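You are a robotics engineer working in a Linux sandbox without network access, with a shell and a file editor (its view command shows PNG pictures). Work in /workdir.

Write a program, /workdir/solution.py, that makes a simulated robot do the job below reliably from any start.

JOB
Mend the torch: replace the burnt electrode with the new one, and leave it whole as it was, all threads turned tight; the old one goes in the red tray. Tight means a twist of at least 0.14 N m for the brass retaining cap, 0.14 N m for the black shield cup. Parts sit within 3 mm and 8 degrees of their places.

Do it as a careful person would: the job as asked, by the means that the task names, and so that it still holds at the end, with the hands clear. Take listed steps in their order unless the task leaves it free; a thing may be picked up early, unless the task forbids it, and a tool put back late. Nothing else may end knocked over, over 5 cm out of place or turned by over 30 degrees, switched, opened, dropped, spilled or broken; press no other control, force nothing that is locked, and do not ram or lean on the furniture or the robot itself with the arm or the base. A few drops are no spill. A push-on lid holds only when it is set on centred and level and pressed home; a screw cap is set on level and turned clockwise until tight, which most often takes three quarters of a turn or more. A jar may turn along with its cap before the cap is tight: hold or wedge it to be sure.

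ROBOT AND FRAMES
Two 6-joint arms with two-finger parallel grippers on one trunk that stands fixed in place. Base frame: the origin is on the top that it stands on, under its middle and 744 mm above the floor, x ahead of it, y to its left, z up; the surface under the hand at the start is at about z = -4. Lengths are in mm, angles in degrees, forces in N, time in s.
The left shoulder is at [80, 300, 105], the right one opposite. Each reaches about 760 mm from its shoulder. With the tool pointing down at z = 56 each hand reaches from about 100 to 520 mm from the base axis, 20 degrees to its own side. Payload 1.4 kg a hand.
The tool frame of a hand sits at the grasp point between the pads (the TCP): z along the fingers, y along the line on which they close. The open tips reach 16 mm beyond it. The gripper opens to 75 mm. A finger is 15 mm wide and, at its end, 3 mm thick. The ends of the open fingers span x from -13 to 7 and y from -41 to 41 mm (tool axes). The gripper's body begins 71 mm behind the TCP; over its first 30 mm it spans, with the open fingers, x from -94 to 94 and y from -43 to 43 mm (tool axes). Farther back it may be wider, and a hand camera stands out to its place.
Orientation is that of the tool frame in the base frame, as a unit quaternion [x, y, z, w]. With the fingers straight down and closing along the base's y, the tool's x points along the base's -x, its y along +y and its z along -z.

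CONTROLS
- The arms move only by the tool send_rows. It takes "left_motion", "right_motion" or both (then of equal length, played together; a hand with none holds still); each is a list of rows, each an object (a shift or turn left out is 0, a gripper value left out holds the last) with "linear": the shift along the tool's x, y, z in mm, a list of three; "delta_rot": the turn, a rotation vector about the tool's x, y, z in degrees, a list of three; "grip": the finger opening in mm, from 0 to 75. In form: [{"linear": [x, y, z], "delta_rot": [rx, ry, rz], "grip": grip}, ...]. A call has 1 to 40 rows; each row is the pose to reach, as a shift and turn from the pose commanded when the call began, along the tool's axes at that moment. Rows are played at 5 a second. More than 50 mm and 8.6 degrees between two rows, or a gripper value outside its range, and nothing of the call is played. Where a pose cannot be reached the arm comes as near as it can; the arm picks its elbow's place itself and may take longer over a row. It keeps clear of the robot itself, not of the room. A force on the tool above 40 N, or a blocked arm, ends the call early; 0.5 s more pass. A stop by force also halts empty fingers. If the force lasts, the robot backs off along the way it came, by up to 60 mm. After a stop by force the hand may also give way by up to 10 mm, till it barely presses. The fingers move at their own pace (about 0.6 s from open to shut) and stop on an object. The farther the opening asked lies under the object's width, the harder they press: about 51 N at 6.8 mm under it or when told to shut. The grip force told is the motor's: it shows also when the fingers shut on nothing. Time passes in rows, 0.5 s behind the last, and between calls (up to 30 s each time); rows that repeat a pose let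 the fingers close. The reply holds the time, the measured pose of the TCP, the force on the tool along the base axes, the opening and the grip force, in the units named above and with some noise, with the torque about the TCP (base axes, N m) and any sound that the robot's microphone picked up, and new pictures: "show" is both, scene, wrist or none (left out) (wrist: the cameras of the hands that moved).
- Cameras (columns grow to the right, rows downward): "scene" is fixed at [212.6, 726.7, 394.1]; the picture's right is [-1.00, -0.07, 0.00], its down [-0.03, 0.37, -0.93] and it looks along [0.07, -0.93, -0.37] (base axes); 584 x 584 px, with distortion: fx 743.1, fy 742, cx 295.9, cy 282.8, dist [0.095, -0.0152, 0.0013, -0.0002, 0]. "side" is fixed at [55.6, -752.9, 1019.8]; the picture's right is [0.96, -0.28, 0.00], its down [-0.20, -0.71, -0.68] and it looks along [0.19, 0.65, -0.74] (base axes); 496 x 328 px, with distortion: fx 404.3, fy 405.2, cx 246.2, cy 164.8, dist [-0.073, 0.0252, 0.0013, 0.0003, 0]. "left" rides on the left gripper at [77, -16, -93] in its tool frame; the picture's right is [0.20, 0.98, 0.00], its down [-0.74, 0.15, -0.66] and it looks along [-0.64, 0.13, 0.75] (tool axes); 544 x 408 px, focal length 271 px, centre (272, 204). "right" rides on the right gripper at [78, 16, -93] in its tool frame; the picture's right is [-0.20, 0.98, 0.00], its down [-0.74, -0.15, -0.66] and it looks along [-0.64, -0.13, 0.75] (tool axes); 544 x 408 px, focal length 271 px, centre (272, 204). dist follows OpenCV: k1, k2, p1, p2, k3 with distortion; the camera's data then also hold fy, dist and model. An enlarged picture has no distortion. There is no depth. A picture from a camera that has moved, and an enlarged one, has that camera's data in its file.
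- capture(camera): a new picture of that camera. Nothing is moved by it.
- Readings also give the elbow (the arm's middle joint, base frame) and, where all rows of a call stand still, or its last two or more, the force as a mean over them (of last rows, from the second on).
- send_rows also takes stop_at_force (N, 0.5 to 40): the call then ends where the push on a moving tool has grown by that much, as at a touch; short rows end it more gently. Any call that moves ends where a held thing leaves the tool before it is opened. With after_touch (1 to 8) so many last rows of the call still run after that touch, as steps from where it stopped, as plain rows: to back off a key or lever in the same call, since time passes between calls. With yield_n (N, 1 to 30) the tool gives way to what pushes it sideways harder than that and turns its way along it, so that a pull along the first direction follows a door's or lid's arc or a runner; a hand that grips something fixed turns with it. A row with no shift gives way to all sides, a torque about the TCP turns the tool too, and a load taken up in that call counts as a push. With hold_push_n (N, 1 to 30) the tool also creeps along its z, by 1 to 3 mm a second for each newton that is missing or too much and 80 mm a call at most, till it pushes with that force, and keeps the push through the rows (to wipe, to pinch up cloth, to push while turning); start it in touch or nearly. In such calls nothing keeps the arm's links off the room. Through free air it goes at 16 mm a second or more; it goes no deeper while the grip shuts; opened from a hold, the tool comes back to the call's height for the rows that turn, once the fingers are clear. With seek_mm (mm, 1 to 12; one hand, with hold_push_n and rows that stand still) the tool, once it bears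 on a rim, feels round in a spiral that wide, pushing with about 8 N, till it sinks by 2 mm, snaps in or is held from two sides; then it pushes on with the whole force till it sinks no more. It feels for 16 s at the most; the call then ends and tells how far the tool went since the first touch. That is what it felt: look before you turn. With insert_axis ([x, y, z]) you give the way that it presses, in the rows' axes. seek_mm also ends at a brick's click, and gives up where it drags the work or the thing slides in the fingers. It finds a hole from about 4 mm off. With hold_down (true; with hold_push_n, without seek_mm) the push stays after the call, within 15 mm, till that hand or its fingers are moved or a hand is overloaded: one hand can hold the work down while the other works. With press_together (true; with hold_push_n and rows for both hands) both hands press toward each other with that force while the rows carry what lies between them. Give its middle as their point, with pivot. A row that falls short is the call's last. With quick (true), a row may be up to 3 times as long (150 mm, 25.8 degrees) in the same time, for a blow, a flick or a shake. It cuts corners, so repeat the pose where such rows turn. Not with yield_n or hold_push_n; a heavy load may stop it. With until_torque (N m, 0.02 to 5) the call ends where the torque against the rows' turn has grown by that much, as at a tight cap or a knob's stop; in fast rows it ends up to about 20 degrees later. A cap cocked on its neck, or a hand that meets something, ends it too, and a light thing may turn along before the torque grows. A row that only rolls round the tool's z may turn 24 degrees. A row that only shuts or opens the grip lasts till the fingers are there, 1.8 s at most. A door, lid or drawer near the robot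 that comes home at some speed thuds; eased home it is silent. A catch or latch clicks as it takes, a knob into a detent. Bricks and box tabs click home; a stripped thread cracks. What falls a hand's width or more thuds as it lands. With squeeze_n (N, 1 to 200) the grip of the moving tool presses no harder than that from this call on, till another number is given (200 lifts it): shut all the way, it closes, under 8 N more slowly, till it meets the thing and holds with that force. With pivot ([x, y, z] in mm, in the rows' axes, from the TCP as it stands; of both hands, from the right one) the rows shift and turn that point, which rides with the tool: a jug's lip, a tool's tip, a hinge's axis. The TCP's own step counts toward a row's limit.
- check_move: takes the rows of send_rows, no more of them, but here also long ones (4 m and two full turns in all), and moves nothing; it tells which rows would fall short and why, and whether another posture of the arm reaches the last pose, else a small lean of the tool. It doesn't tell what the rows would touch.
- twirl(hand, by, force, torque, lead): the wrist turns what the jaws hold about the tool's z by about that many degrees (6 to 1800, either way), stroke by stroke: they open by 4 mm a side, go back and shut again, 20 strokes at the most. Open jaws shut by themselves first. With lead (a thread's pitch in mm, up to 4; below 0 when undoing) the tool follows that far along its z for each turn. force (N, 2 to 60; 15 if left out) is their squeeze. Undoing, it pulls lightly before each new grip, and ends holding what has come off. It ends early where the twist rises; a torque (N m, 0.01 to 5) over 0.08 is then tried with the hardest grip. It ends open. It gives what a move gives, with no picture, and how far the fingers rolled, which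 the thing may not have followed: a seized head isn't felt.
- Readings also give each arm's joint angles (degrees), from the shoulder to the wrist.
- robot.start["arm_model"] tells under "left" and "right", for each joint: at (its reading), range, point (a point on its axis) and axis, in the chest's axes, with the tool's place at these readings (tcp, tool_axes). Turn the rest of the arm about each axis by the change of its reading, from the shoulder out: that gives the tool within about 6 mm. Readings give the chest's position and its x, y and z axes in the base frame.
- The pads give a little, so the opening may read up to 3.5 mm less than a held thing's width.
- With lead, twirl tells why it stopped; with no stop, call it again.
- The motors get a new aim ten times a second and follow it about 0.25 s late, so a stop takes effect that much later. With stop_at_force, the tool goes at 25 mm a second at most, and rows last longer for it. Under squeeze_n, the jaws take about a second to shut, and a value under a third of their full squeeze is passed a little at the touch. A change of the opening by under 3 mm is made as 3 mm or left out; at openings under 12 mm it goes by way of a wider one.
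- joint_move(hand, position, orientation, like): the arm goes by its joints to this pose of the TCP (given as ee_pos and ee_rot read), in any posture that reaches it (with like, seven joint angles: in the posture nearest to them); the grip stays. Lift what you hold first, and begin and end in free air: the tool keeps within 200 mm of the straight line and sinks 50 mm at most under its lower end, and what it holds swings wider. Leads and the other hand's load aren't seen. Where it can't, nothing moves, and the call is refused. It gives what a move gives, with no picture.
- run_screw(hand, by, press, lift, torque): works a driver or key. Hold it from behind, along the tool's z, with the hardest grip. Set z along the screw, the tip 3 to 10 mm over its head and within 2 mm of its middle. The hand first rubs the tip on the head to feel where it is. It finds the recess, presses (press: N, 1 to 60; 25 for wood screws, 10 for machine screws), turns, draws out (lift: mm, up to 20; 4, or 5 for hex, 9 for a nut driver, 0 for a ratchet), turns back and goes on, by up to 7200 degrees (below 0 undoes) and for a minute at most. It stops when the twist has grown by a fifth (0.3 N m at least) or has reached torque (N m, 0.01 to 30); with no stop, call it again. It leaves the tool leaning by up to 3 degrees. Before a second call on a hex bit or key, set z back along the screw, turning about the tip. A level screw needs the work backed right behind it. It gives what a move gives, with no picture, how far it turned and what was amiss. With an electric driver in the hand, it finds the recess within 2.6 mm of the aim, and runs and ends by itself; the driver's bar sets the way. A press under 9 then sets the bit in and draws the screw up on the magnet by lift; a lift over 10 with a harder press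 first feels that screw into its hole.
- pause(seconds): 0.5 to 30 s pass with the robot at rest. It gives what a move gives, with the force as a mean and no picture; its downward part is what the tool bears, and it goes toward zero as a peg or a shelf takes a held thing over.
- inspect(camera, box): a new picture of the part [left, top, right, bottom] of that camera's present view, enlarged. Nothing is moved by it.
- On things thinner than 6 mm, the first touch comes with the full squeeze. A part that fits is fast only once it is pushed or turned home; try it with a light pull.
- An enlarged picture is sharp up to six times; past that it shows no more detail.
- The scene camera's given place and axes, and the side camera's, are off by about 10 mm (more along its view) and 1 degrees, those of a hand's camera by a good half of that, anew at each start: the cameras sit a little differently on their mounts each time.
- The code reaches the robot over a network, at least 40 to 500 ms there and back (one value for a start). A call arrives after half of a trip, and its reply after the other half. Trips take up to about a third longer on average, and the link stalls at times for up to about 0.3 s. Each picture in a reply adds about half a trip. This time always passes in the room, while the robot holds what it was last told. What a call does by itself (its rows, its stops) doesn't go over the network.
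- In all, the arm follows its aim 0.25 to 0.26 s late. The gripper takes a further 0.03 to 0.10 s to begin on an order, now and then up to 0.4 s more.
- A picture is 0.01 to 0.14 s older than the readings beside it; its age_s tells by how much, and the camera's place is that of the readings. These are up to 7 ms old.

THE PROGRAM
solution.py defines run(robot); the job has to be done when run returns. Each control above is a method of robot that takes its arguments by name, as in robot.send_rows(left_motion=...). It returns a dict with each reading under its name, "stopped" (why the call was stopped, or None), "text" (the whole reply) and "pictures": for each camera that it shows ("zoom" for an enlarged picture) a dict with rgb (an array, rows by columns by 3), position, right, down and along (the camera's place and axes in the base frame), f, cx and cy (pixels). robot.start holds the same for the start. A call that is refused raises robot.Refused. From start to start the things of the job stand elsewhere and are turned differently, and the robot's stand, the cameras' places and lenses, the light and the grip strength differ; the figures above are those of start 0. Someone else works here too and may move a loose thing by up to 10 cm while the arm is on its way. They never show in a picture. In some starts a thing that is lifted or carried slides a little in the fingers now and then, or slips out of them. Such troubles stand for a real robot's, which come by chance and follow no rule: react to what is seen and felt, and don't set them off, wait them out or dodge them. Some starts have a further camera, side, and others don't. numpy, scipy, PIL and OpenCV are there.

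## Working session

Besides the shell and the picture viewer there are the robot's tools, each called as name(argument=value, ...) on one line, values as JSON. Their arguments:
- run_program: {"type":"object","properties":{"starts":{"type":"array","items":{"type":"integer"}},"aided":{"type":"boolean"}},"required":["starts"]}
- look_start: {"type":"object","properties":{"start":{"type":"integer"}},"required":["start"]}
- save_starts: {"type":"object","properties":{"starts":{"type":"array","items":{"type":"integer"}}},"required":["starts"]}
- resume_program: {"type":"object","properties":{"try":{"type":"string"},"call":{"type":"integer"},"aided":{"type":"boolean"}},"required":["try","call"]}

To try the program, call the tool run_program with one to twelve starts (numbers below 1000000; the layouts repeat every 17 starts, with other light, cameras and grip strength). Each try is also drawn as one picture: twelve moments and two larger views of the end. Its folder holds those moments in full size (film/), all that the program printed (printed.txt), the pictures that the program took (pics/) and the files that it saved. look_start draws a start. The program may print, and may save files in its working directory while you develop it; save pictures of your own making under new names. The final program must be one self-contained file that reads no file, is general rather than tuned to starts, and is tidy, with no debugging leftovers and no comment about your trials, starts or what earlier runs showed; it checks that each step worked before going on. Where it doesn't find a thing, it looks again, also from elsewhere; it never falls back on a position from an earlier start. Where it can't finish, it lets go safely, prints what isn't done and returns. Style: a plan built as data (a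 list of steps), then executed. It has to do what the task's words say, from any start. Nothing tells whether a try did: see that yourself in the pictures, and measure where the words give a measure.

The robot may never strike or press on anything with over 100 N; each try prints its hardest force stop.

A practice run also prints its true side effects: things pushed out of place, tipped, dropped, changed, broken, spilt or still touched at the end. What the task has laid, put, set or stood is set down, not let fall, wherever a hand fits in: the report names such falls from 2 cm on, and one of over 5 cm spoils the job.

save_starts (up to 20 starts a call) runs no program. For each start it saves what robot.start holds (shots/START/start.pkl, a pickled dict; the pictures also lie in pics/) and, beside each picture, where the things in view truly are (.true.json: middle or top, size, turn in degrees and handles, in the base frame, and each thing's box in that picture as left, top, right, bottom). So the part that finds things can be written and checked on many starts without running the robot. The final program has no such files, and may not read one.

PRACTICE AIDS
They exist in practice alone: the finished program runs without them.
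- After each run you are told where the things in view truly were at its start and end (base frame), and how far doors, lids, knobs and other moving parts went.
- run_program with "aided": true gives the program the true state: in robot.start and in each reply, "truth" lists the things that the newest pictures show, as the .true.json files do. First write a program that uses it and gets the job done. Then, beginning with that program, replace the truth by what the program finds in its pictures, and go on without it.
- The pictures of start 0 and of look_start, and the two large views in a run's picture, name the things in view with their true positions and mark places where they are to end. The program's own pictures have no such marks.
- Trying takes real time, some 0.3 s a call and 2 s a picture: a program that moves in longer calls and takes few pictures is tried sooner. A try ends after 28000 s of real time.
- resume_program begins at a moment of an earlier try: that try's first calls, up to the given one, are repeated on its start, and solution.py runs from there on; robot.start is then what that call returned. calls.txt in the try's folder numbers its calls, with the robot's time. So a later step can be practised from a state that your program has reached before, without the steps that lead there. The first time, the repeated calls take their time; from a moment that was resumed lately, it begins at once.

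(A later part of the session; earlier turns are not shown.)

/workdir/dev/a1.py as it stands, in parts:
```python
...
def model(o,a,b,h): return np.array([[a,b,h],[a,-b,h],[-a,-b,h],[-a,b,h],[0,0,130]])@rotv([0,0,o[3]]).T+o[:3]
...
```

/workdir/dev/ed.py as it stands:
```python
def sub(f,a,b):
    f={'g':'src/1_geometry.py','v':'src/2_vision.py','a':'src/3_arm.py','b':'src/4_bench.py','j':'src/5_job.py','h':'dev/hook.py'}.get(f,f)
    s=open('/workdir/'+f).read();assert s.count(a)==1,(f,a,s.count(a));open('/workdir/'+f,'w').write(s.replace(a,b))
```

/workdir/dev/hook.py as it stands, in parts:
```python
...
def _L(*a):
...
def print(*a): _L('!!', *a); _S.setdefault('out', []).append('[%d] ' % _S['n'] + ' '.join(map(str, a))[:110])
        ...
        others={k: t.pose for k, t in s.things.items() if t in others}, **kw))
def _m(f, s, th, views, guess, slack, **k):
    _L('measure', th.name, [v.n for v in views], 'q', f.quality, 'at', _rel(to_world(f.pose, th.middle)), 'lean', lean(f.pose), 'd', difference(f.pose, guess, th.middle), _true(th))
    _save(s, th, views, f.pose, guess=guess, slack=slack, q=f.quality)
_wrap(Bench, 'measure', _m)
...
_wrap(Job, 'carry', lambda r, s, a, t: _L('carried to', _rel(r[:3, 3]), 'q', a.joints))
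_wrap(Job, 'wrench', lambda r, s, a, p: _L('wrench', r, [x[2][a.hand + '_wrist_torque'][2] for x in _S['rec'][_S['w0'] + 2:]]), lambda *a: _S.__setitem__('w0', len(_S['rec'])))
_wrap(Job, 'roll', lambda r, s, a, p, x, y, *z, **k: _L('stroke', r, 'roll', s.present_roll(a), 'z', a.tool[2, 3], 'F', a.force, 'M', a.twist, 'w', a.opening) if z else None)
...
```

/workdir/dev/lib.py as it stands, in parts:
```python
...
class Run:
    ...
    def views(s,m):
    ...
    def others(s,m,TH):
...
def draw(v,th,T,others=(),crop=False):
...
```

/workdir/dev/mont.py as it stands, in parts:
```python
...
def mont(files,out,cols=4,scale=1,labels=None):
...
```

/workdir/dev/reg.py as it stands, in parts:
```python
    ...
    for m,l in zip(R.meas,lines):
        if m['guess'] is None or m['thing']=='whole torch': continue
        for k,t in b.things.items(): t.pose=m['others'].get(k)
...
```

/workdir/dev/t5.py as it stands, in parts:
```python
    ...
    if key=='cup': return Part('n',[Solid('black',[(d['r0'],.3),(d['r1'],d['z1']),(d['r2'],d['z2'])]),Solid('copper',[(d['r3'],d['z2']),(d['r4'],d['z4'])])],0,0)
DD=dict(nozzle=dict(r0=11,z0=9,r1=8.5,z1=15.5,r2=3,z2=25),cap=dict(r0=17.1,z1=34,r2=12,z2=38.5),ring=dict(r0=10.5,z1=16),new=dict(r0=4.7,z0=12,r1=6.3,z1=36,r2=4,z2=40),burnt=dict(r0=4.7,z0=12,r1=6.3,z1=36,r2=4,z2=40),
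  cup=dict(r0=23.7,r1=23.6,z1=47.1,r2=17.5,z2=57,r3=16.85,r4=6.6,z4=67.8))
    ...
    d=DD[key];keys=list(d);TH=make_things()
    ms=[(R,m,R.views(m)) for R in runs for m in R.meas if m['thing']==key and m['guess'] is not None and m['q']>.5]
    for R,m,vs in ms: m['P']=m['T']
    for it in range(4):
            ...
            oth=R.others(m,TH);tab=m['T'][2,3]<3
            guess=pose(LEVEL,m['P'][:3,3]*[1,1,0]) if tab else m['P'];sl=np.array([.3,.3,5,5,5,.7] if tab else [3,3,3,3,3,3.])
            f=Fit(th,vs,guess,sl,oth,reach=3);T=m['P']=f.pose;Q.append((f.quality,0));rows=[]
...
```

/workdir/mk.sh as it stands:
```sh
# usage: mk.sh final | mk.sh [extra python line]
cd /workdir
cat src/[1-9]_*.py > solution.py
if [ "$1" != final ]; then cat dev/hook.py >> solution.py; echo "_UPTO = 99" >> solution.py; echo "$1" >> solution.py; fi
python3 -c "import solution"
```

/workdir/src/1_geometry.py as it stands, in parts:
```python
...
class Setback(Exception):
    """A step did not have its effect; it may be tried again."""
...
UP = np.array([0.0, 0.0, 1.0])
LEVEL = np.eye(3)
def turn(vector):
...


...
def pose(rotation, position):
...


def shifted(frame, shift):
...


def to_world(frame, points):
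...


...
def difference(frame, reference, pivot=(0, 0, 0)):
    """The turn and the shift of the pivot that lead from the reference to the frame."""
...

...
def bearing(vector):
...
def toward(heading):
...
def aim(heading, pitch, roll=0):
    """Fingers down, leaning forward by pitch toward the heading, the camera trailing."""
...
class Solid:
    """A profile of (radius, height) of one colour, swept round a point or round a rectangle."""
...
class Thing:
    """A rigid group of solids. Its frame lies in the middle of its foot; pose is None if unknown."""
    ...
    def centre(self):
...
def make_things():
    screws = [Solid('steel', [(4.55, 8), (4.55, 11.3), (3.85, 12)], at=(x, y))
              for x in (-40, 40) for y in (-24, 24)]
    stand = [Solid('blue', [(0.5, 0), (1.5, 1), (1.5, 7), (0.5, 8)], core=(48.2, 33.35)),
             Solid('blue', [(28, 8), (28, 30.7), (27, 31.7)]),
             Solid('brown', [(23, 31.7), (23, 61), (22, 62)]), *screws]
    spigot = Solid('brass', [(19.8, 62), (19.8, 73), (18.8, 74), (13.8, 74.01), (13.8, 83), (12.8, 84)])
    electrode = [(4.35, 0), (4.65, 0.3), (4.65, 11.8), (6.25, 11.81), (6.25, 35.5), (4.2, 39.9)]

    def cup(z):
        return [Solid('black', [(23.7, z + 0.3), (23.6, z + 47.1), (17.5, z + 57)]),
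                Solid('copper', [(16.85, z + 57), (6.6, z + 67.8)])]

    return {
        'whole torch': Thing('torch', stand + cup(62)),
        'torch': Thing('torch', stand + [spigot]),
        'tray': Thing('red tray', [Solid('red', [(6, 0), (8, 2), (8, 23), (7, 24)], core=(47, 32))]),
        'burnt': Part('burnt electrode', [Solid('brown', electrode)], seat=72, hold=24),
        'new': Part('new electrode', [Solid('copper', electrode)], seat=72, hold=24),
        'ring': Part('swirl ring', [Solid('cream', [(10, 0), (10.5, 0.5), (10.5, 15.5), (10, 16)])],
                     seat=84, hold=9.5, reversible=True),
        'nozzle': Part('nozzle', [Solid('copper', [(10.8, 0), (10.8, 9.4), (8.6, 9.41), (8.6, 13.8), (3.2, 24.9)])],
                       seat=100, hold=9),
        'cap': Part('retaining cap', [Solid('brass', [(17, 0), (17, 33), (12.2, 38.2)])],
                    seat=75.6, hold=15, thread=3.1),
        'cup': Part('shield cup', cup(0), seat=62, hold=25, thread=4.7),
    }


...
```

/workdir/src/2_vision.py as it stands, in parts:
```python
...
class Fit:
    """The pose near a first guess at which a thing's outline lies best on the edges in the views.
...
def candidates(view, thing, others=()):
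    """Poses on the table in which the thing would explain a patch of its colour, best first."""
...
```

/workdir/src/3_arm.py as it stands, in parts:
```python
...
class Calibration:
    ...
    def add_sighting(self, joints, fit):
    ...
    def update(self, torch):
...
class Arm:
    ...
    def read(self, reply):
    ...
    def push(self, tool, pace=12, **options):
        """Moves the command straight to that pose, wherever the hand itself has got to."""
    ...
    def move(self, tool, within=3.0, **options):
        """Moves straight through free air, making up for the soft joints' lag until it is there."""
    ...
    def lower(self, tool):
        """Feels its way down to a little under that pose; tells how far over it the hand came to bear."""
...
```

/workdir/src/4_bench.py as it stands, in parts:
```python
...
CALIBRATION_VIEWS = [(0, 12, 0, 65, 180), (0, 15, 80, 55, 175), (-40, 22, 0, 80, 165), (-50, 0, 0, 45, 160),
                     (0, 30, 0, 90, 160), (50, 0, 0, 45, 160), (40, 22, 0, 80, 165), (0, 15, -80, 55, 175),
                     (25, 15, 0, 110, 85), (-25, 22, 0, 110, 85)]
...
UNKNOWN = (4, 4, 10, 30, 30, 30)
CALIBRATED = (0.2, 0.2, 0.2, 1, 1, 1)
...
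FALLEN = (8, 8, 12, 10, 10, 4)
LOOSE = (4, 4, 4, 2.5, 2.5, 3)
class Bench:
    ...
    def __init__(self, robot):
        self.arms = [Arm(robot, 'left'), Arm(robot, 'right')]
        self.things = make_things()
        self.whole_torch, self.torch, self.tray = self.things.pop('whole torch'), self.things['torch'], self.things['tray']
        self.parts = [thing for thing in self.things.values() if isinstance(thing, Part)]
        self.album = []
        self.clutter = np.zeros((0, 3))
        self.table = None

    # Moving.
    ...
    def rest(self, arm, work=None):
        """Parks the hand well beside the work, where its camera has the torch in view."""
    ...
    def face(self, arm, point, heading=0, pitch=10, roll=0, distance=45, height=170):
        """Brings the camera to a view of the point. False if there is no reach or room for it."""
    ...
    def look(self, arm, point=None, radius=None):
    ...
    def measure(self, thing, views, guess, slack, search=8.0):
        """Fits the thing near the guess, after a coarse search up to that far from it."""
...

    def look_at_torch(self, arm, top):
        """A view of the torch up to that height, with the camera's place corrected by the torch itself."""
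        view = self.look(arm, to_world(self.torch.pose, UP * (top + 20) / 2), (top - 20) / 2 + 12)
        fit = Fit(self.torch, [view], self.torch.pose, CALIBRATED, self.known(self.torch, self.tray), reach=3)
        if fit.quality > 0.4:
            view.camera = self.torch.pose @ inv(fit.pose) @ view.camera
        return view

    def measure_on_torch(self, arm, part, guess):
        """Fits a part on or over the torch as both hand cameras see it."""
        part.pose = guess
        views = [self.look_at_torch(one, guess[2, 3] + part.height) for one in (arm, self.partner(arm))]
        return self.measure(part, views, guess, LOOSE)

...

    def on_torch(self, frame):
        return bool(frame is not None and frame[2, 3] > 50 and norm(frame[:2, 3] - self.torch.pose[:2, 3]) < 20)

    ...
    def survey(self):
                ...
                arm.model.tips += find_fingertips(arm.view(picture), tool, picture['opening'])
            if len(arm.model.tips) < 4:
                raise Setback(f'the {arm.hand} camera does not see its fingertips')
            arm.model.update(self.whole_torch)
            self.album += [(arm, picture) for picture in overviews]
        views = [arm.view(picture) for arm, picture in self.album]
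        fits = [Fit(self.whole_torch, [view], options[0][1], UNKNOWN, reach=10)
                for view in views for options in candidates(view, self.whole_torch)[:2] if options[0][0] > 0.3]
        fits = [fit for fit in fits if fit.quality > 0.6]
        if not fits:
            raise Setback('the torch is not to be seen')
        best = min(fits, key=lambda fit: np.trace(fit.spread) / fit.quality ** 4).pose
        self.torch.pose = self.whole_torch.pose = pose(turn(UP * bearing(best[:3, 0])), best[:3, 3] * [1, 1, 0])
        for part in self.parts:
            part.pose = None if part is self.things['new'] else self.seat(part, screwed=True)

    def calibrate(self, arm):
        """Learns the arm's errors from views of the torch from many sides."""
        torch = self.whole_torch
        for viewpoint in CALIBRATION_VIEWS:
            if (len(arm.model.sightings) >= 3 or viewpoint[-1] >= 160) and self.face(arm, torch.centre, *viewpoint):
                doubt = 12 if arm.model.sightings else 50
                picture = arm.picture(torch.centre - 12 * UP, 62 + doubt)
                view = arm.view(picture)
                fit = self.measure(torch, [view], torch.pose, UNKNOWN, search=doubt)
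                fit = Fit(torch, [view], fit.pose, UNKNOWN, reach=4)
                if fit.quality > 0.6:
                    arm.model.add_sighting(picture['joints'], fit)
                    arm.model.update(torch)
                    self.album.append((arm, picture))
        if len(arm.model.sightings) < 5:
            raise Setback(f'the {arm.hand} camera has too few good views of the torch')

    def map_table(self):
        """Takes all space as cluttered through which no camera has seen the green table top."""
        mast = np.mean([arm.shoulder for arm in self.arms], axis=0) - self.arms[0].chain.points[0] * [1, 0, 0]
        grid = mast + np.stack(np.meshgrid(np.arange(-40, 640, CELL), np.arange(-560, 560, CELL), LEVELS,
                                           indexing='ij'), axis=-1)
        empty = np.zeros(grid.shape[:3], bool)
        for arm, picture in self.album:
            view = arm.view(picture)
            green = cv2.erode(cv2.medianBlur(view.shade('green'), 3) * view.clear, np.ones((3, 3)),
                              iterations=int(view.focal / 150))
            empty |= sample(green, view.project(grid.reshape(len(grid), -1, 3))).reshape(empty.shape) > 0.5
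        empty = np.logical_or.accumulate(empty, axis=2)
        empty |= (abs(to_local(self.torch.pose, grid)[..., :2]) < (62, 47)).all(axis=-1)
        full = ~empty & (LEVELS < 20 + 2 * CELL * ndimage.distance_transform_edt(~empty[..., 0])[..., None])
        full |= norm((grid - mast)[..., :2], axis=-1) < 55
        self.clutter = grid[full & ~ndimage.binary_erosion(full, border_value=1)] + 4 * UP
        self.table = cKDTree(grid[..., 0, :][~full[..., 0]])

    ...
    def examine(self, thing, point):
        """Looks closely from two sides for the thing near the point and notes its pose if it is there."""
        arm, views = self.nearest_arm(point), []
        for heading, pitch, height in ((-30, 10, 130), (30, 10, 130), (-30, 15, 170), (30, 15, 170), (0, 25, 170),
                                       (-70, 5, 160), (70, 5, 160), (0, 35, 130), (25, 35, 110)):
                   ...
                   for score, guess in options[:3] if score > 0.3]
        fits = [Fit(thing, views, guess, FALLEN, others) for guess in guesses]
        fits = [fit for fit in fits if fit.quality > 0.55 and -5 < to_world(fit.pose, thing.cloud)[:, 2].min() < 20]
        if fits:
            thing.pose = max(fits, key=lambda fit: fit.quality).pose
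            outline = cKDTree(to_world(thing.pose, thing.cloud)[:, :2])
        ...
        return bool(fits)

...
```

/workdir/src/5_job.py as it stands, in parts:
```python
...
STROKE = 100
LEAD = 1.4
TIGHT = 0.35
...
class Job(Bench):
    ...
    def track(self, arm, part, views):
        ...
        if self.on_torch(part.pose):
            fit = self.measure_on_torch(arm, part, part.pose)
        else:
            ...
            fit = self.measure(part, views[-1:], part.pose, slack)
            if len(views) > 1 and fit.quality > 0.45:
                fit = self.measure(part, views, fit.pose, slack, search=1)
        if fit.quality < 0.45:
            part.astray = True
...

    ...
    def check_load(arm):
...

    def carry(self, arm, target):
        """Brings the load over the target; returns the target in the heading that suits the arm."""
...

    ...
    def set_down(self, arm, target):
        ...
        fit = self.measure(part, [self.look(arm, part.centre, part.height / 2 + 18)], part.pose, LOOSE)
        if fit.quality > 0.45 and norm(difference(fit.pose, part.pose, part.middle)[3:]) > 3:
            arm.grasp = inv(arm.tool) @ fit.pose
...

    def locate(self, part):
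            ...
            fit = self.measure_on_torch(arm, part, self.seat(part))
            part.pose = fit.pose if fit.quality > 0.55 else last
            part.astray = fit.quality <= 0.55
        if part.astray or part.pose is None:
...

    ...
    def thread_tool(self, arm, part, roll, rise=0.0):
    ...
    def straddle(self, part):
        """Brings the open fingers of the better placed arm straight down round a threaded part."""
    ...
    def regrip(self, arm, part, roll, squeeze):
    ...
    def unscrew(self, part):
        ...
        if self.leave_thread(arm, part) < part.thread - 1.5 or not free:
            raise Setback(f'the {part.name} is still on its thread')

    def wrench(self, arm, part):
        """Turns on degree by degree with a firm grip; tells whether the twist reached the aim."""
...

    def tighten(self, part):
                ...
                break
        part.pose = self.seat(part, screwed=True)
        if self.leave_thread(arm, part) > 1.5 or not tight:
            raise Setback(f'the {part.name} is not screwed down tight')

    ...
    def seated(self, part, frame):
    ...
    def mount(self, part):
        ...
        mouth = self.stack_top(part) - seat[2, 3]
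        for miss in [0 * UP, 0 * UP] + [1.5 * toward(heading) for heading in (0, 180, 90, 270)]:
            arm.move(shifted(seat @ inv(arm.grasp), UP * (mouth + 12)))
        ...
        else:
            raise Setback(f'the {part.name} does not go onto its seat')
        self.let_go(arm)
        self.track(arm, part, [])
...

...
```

View /workdir/v/a.png

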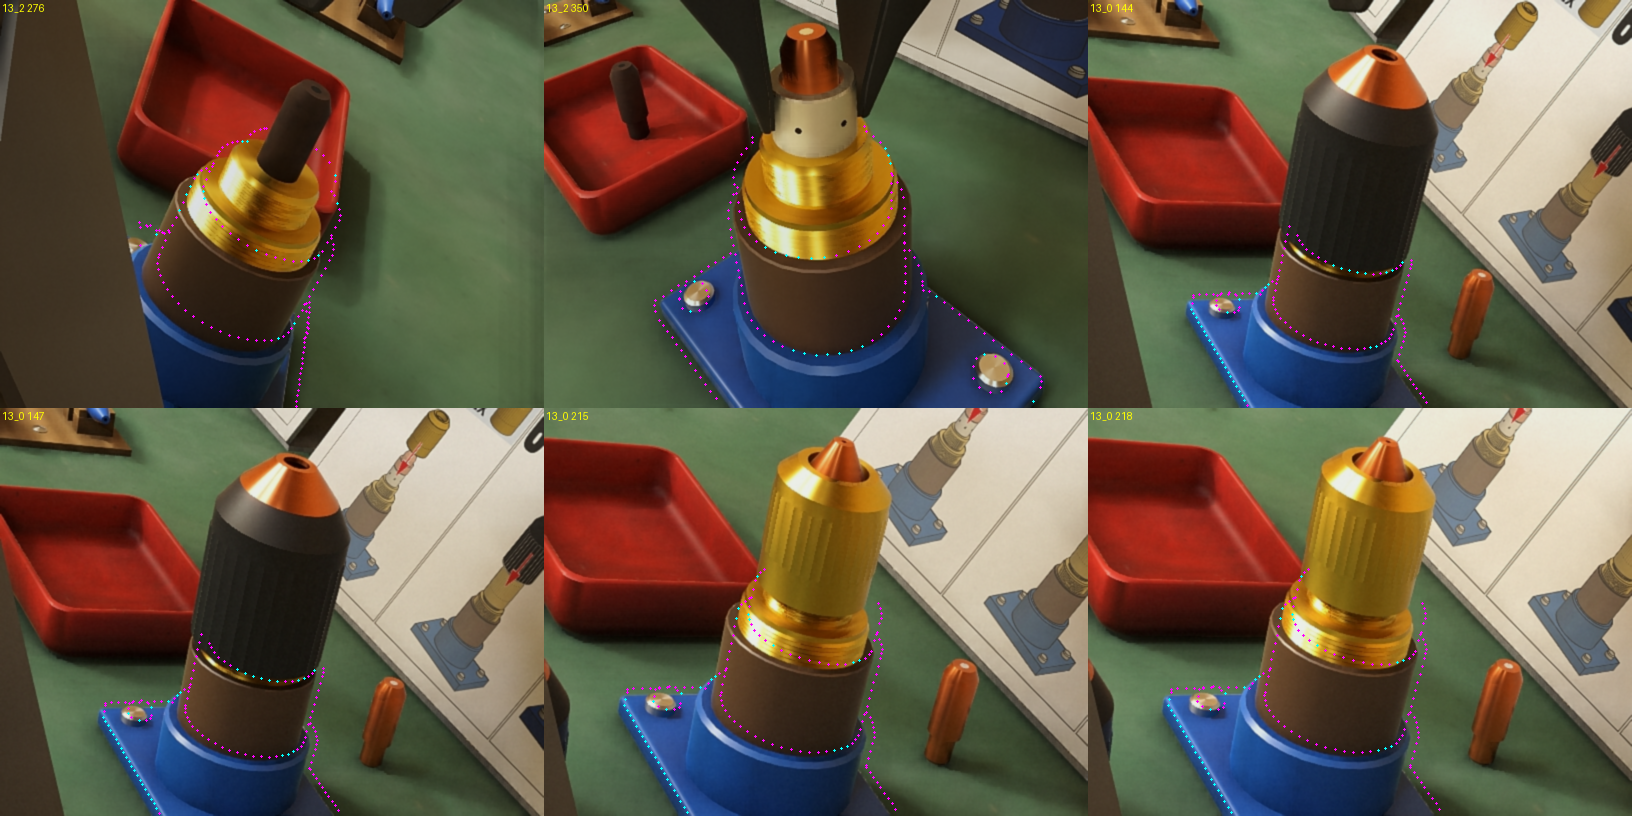

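```bash
cd /workdir && python3 - <<'E'
exec(open('dev/ed.py').read())
s=open('src/4_bench.py').read()
a=s.index("    def look_at_torch(");b=s.index("    def on_torch(")
s=s[:a]+'''    def measure_on_torch(self, part, guess):
        """Fits a part on or over the torch in both cameras, whose places the torch itself corrects."""
        part.pose, top, views = guess, guess[2, 3] + part.height, []
        for arm in self.arms:
            view = self.look(arm, to_world(self.torch.pose, UP * (top + 20) / 2), (top - 20) / 2 + 12)
            fit = self.measure(self.torch, [view], self.torch.pose, CALIBRATED)
            if fit.quality > 0.6:
                view.camera = self.torch.pose @ inv(fit.pose) @ view.camera
                views.append(view)
        return self.measure(part, views, guess, LOOSE)

    def seat(self, part, screwed=False):
        return pose(LEVEL, np.r_[self.axis, part.seat + part.thread * (not screwed)])

'''+s[b:]
a=s.index("    def calibrate(");b=s.index("    def map_table(")
s=s[:a]+'''    def sight_torch(self, arm):
        torch, doubt = self.whole_torch, 12 if arm.model.sightings else 50
        picture = arm.picture(torch.centre - 12 * UP, 62 + doubt)
        view = arm.view(picture)
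        fit = self.measure(torch, [view], torch.pose, UNKNOWN, search=doubt)
        fit = Fit(torch, [view], fit.pose, UNKNOWN, reach=4)
        if fit.quality > 0.7:
            arm.model.add_sighting(picture['joints'], fit)
            arm.model.update(torch)
            self.album.append((arm, picture))

    def calibrate(self, arm):
        """Learns the arm's errors from views of the torch from many sides."""
        for viewpoint in CALIBRATION_VIEWS:
            high_enough = len(arm.model.sightings) >= 3 or viewpoint[-1] >= 160
            if high_enough and self.face(arm, self.whole_torch.centre, *viewpoint):
                self.sight_torch(arm)
        self.rest(arm)
        self.sight_torch(arm)
        if len(arm.model.sightings) < 6:
            raise Setback(f'the {arm.hand} camera has too few good views of the torch')

'''+s[b:]
open('src/4_bench.py','w').write(s)
sub('b',"        self.table = None\n","        self.table = self.axis = None\n")
sub('b',"""        for part in self.parts:
            part.pose = None if""","""        self.axis = best[:2, 3]
        for part in self.parts:
            part.pose = None if""")
sub('b',"fits = [fit for fit in fits if fit.quality > 0.6]","fits = [fit for fit in fits if fit.quality > 0.7]")
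sub('b',"fit.quality > 0.55 and -5","fit.quality > 0.7 and -5")
s=open('src/5_job.py').read()
s=s.replace('measure_on_torch(arm, ','measure_on_torch(')
a=s.index("        for miss in [0 * UP");b=s.index("        else:\n            raise Setback(f'the {part.name} does not go onto")
s=s[:a]+'''        self.check_grasp(arm)
        arm.move(shifted(seat @ inv(arm.grasp), UP * (mouth + 9)))
        for miss in [0 * UP] * 3 + [toward(heading) for heading in (0, 180, 90, 270, 45, 225)]:
            self.check_grasp(arm)
            if self.seated(part, part.pose):
                break
            tool, height = shifted(seat @ inv(arm.grasp), miss), min(part.pose[2, 3] - seat[2, 3], mouth)
            for gap in (5, 2.5):
                arm.move(shifted(tool, UP * (height + gap)), within=0.7)
            arm.lower(tool)
'''+s[b:]
open('src/5_job.py','w').write(s)
sub('j',"""    def carry(self""",'''    def check_grasp(self, arm):
        """Measures how the load lies in the fingers, over the torch."""
        self.check_load(arm)
        fit = self.measure_on_torch(arm.load, arm.load.pose)
        if fit.quality > 0.55:
            arm.load.pose, arm.grasp = fit.pose, inv(arm.tool) @ fit.pose

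    def carry(self''')
sub('j',"len(views) > 1 and fit.quality > 0.45","len(views) > 1 and fit.quality > 0.55")
sub('j',"if fit.quality < 0.45:","if fit.quality < 0.55:")
sub('j',"if fit.quality > 0.45 and norm","if fit.quality > 0.55 and norm")
sub('j',"""fit.quality > 0.55 else last
            part.astray = fit.quality <= 0.55""","""fit.quality > 0.75 else last
            part.astray = fit.quality <= 0.75""")
sub('j',"""            raise Setback(f'the {part.name} is still on its thread')
""","""            raise Setback(f'the {part.name} is still on its thread')
        self.axis = part.centre[:2]
""")
s=open('src/5_job.py').read()
a=s.index("    def wrench(");b=s.index("        part.pose = self.seat(part, screwed=True)\n        if self.leave_thread")
s=s[:a]+'''    def wrench(self, arm, part, friction):
        """Turns on degree by degree with a firm grip; tells whether the twist reached the aim."""
        self.regrip(arm, part, -60, 45)
        twists = [0]
        for roll in range(-59, -10):
            arm.push(self.thread_tool(arm, part, roll))
            twists.append(arm.twist - friction)
            if twists[-1] > TIGHT + 0.1 or np.mean(twists[-2:]) > TIGHT:
                return True
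            if len(twists) > 12 and max(twists) < 0.12:
                return False
        return np.median(twists[-20:]) > 0.6 * TIGHT

    def tighten(self, part):
        arm = self.straddle(part)
        lead, tight, idling = LEAD * 2 * STROKE / 360, False, [0]
        for stroke in range(10):
            self.regrip(arm, part, -STROKE, 18)
            ran = self.roll(arm, part, -STROKE, STROKE, (-1.2, -1.2 - lead), until_torque=0.15)
            if ran and stroke < 5:
                idling.append(max(arm.twist, 0))
            elif self.wrench(arm, part, np.median(idling)):
                tight = True
                break
'''+s[b:]
open('src/5_job.py','w').write(s)
sub('h',"lambda r, s, a, p: _L('wrench', r,","lambda r, s, a, p, f: _L('wrench', r, f,")
sub('h',"def _m(f, s, th, views, guess, slack, **k):\n","def _m(f, s, th, views, guess, slack, **k):\n    if th is s.torch and f.quality > .7 and norm(difference(f.pose, guess, th.middle)[3:]) < 2.5: return\n")
sub('dev/reg.py',"m['thing']=='whole torch'","'torch' in m['thing']")
E
cat > dev/ex.py <<'E'
# ex.py RUN... : re-run logged examine steps
exec(open('/workdir/dev/lib.py').read())
TH=make_things();ims=[];lab=[]
for name in sys.argv[1:]:
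    R=Run(name);out=[]
    for m in R.meas:
        if m['guess'] is not None: continue
        th=TH[m['thing']];views=R.views(m);others=R.others(m,TH)
        gs=[(s,g) for view in views for options in candidates(view, th, others)[:2] for s,g in options[:3] if s>.3]
        fits=sorted([(Fit(th,views,g,FALLEN,others),s) for s,g in gs],key=lambda f:-f[0].quality)
        q=fits[0][0].quality if fits else 0;out.append('%s%s:%.2f'%(m['thing'],'' if m['q'] else '(F)',q))
        if q<.8 or not m['q']: ims+=[draw(v,th,fits[0][0].pose if fits else m['T'],others,1) for v in views];lab+=['%s %d %.2f'%(name,v.n,q) for v in views]
    print(name,*out)
if ims: mont(ims[:20],'/workdir/v/a.png',6,.85,lab[:20])
E
python3 dev/ex.py 13_0 13_1 13_2 13_4 13_5 13_6; sh mk.sh "TRIES=3"
```

```text
13_0 tray:0.81 new:0.99 tray:0.76 burnt:0.96
13_1 tray(F):0.57 tray:0.89 new:0.96 ring:0.98 ring:0.99 tray:0.91 burnt:0.96
13_2 tray:0.64 new:0.94 tray:0.62 burnt:0.98
13_4 tray:0.81 new:0.94 ring:0.98 ring(F):0.00 ring(F):1.00 ring:0.99
13_5 tray:0.87 new:0.93 tray:0.92 burnt:0.98
13_6 tray:0.79 new:0.95 tray:0.72 burnt:0.95
```

View /workdir/v/a.png

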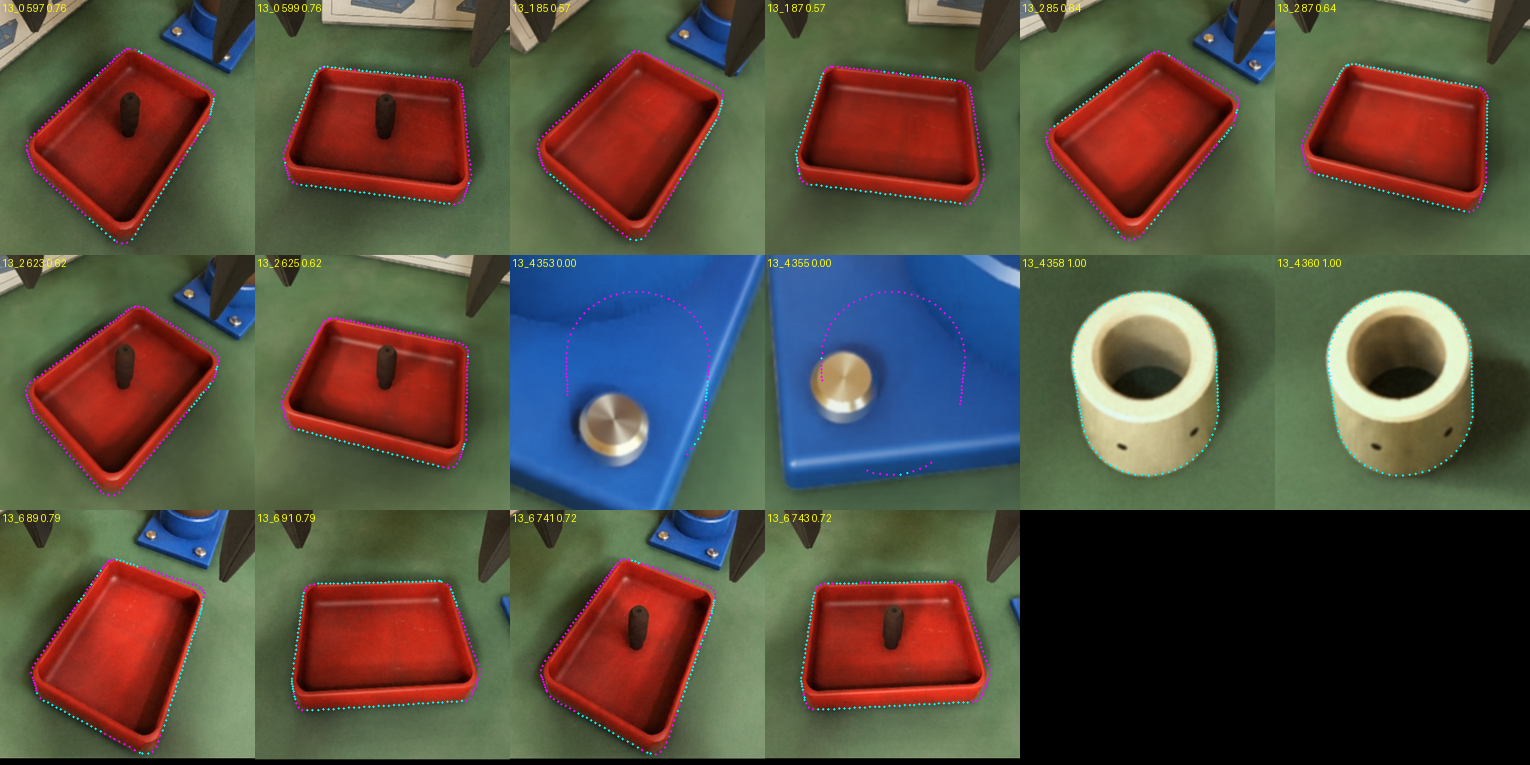

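```bash
cd /workdir && python3 - <<'E'
exec(open('dev/ed.py').read())
sub('dev/t5.py',"DD=dict(","""    if key=='tray': return Thing('n',[Solid('red',[(d['r0'],0),(d['r1'],3),(d['r2'],d['z']-1.5),(d['r2']-1.2,d['z'])],core=(d['a'],d['b']))])
DD=dict(tray=dict(r0=6,r1=8,r2=9.5,z=24,a=45,b=30),""")
sub('dev/t5.py',"m['guess'] is not None and m['q']>.5","(m['guess'] is not None or key=='tray') and m['q']>.5")
sub('dev/t5.py',"guess=pose(LEVEL,","guess=pose(turn(UP*bearing(m['P'][:3,0])),")
sub('dev/t5.py',"    for R,m,vs in ms: m['P']=m['T']","    if key=='tray': ms=[(R,dict(m),[v]) for R,m,vs in ms for v in vs]\n    for R,m,vs in ms: m['P']=m['T']")
E
python3 dev/t5.py tray 13_0 13_1 13_2 13_4 13_5 13_6 | grep tray
```

```text
tray [0.96 0.  ] {'r0': 5.99, 'r1': 8.7, 'r2': 10.29, 'z': 24.15, 'a': 44.39, 'b': 29.76}
tray [0.97 0.  ] {'r0': 5.99, 'r1': 8.84, 'r2': 10.43, 'z': 24.19, 'a': 44.28, 'b': 29.69}
tray [0.97 0.  ] {'r0': 5.99, 'r1': 8.9, 'r2': 10.49, 'z': 24.17, 'a': 44.24, 'b': 29.66}
tray [0.97 0.  ] {'r0': 5.99, 'r1': 8.9, 'r2': 10.49, 'z': 24.17, 'a': 44.24, 'b': 29.66}
```

```bash
cd /workdir && python3 - <<'E'
exec(open('dev/ed.py').read())
sub('g',"[(6, 0), (8, 2), (8, 23), (7, 24)], core=(47, 32)","[(6, 0), (8.9, 3), (10.5, 22.7), (9.3, 24.2)], core=(44.2, 29.6)")
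sub('b',"""        fits = [Fit(thing, views, guess, FALLEN, others) for guess in guesses]
        fits = [fit for fit in fits if""","""        fits = [Fit(thing, views, guess, FALLEN, others) for guess in guesses]
        for fit in fits:
            fit.quality = np.mean([Fit(thing, [view], fit.pose, CALIBRATED, others, reach=2).quality for view in views])
        fits = [fit for fit in fits if""")
sub('j',"""                fit = self.measure(part, views, fit.pose, slack, search=1)
""","""                both = self.measure(part, views, fit.pose, slack, search=1)
                fit = both if both.quality > 0.7 else fit
""")
sub('dev/ex.py',"        q=fits[0][0].quality if fits else 0;","        q=np.mean([Fit(th,[v],fits[0][0].pose,CALIBRATED,others,reach=2).quality for v in views]) if fits else 0;")
E
python3 dev/ex.py 13_0 13_1 13_2 13_4 13_5 13_6; sh mk.sh "TRIES=3"
```

```text
13_0 tray:0.97 new:0.99 tray:0.97 burnt:0.95
13_1 tray(F):0.99 tray:0.98 new:0.96 ring:0.98 ring:0.99 tray:0.95 burnt:0.96
13_2 tray:0.97 new:0.97 tray:0.98 burnt:0.98
13_4 tray:0.97 new:0.95 ring:0.99 ring(F):0.00 ring(F):1.00 ring:0.99
13_5 tray:0.95 new:0.95 tray:0.95 burnt:0.97
13_6 tray:0.94 new:0.94 tray:0.92 burnt:0.94
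```

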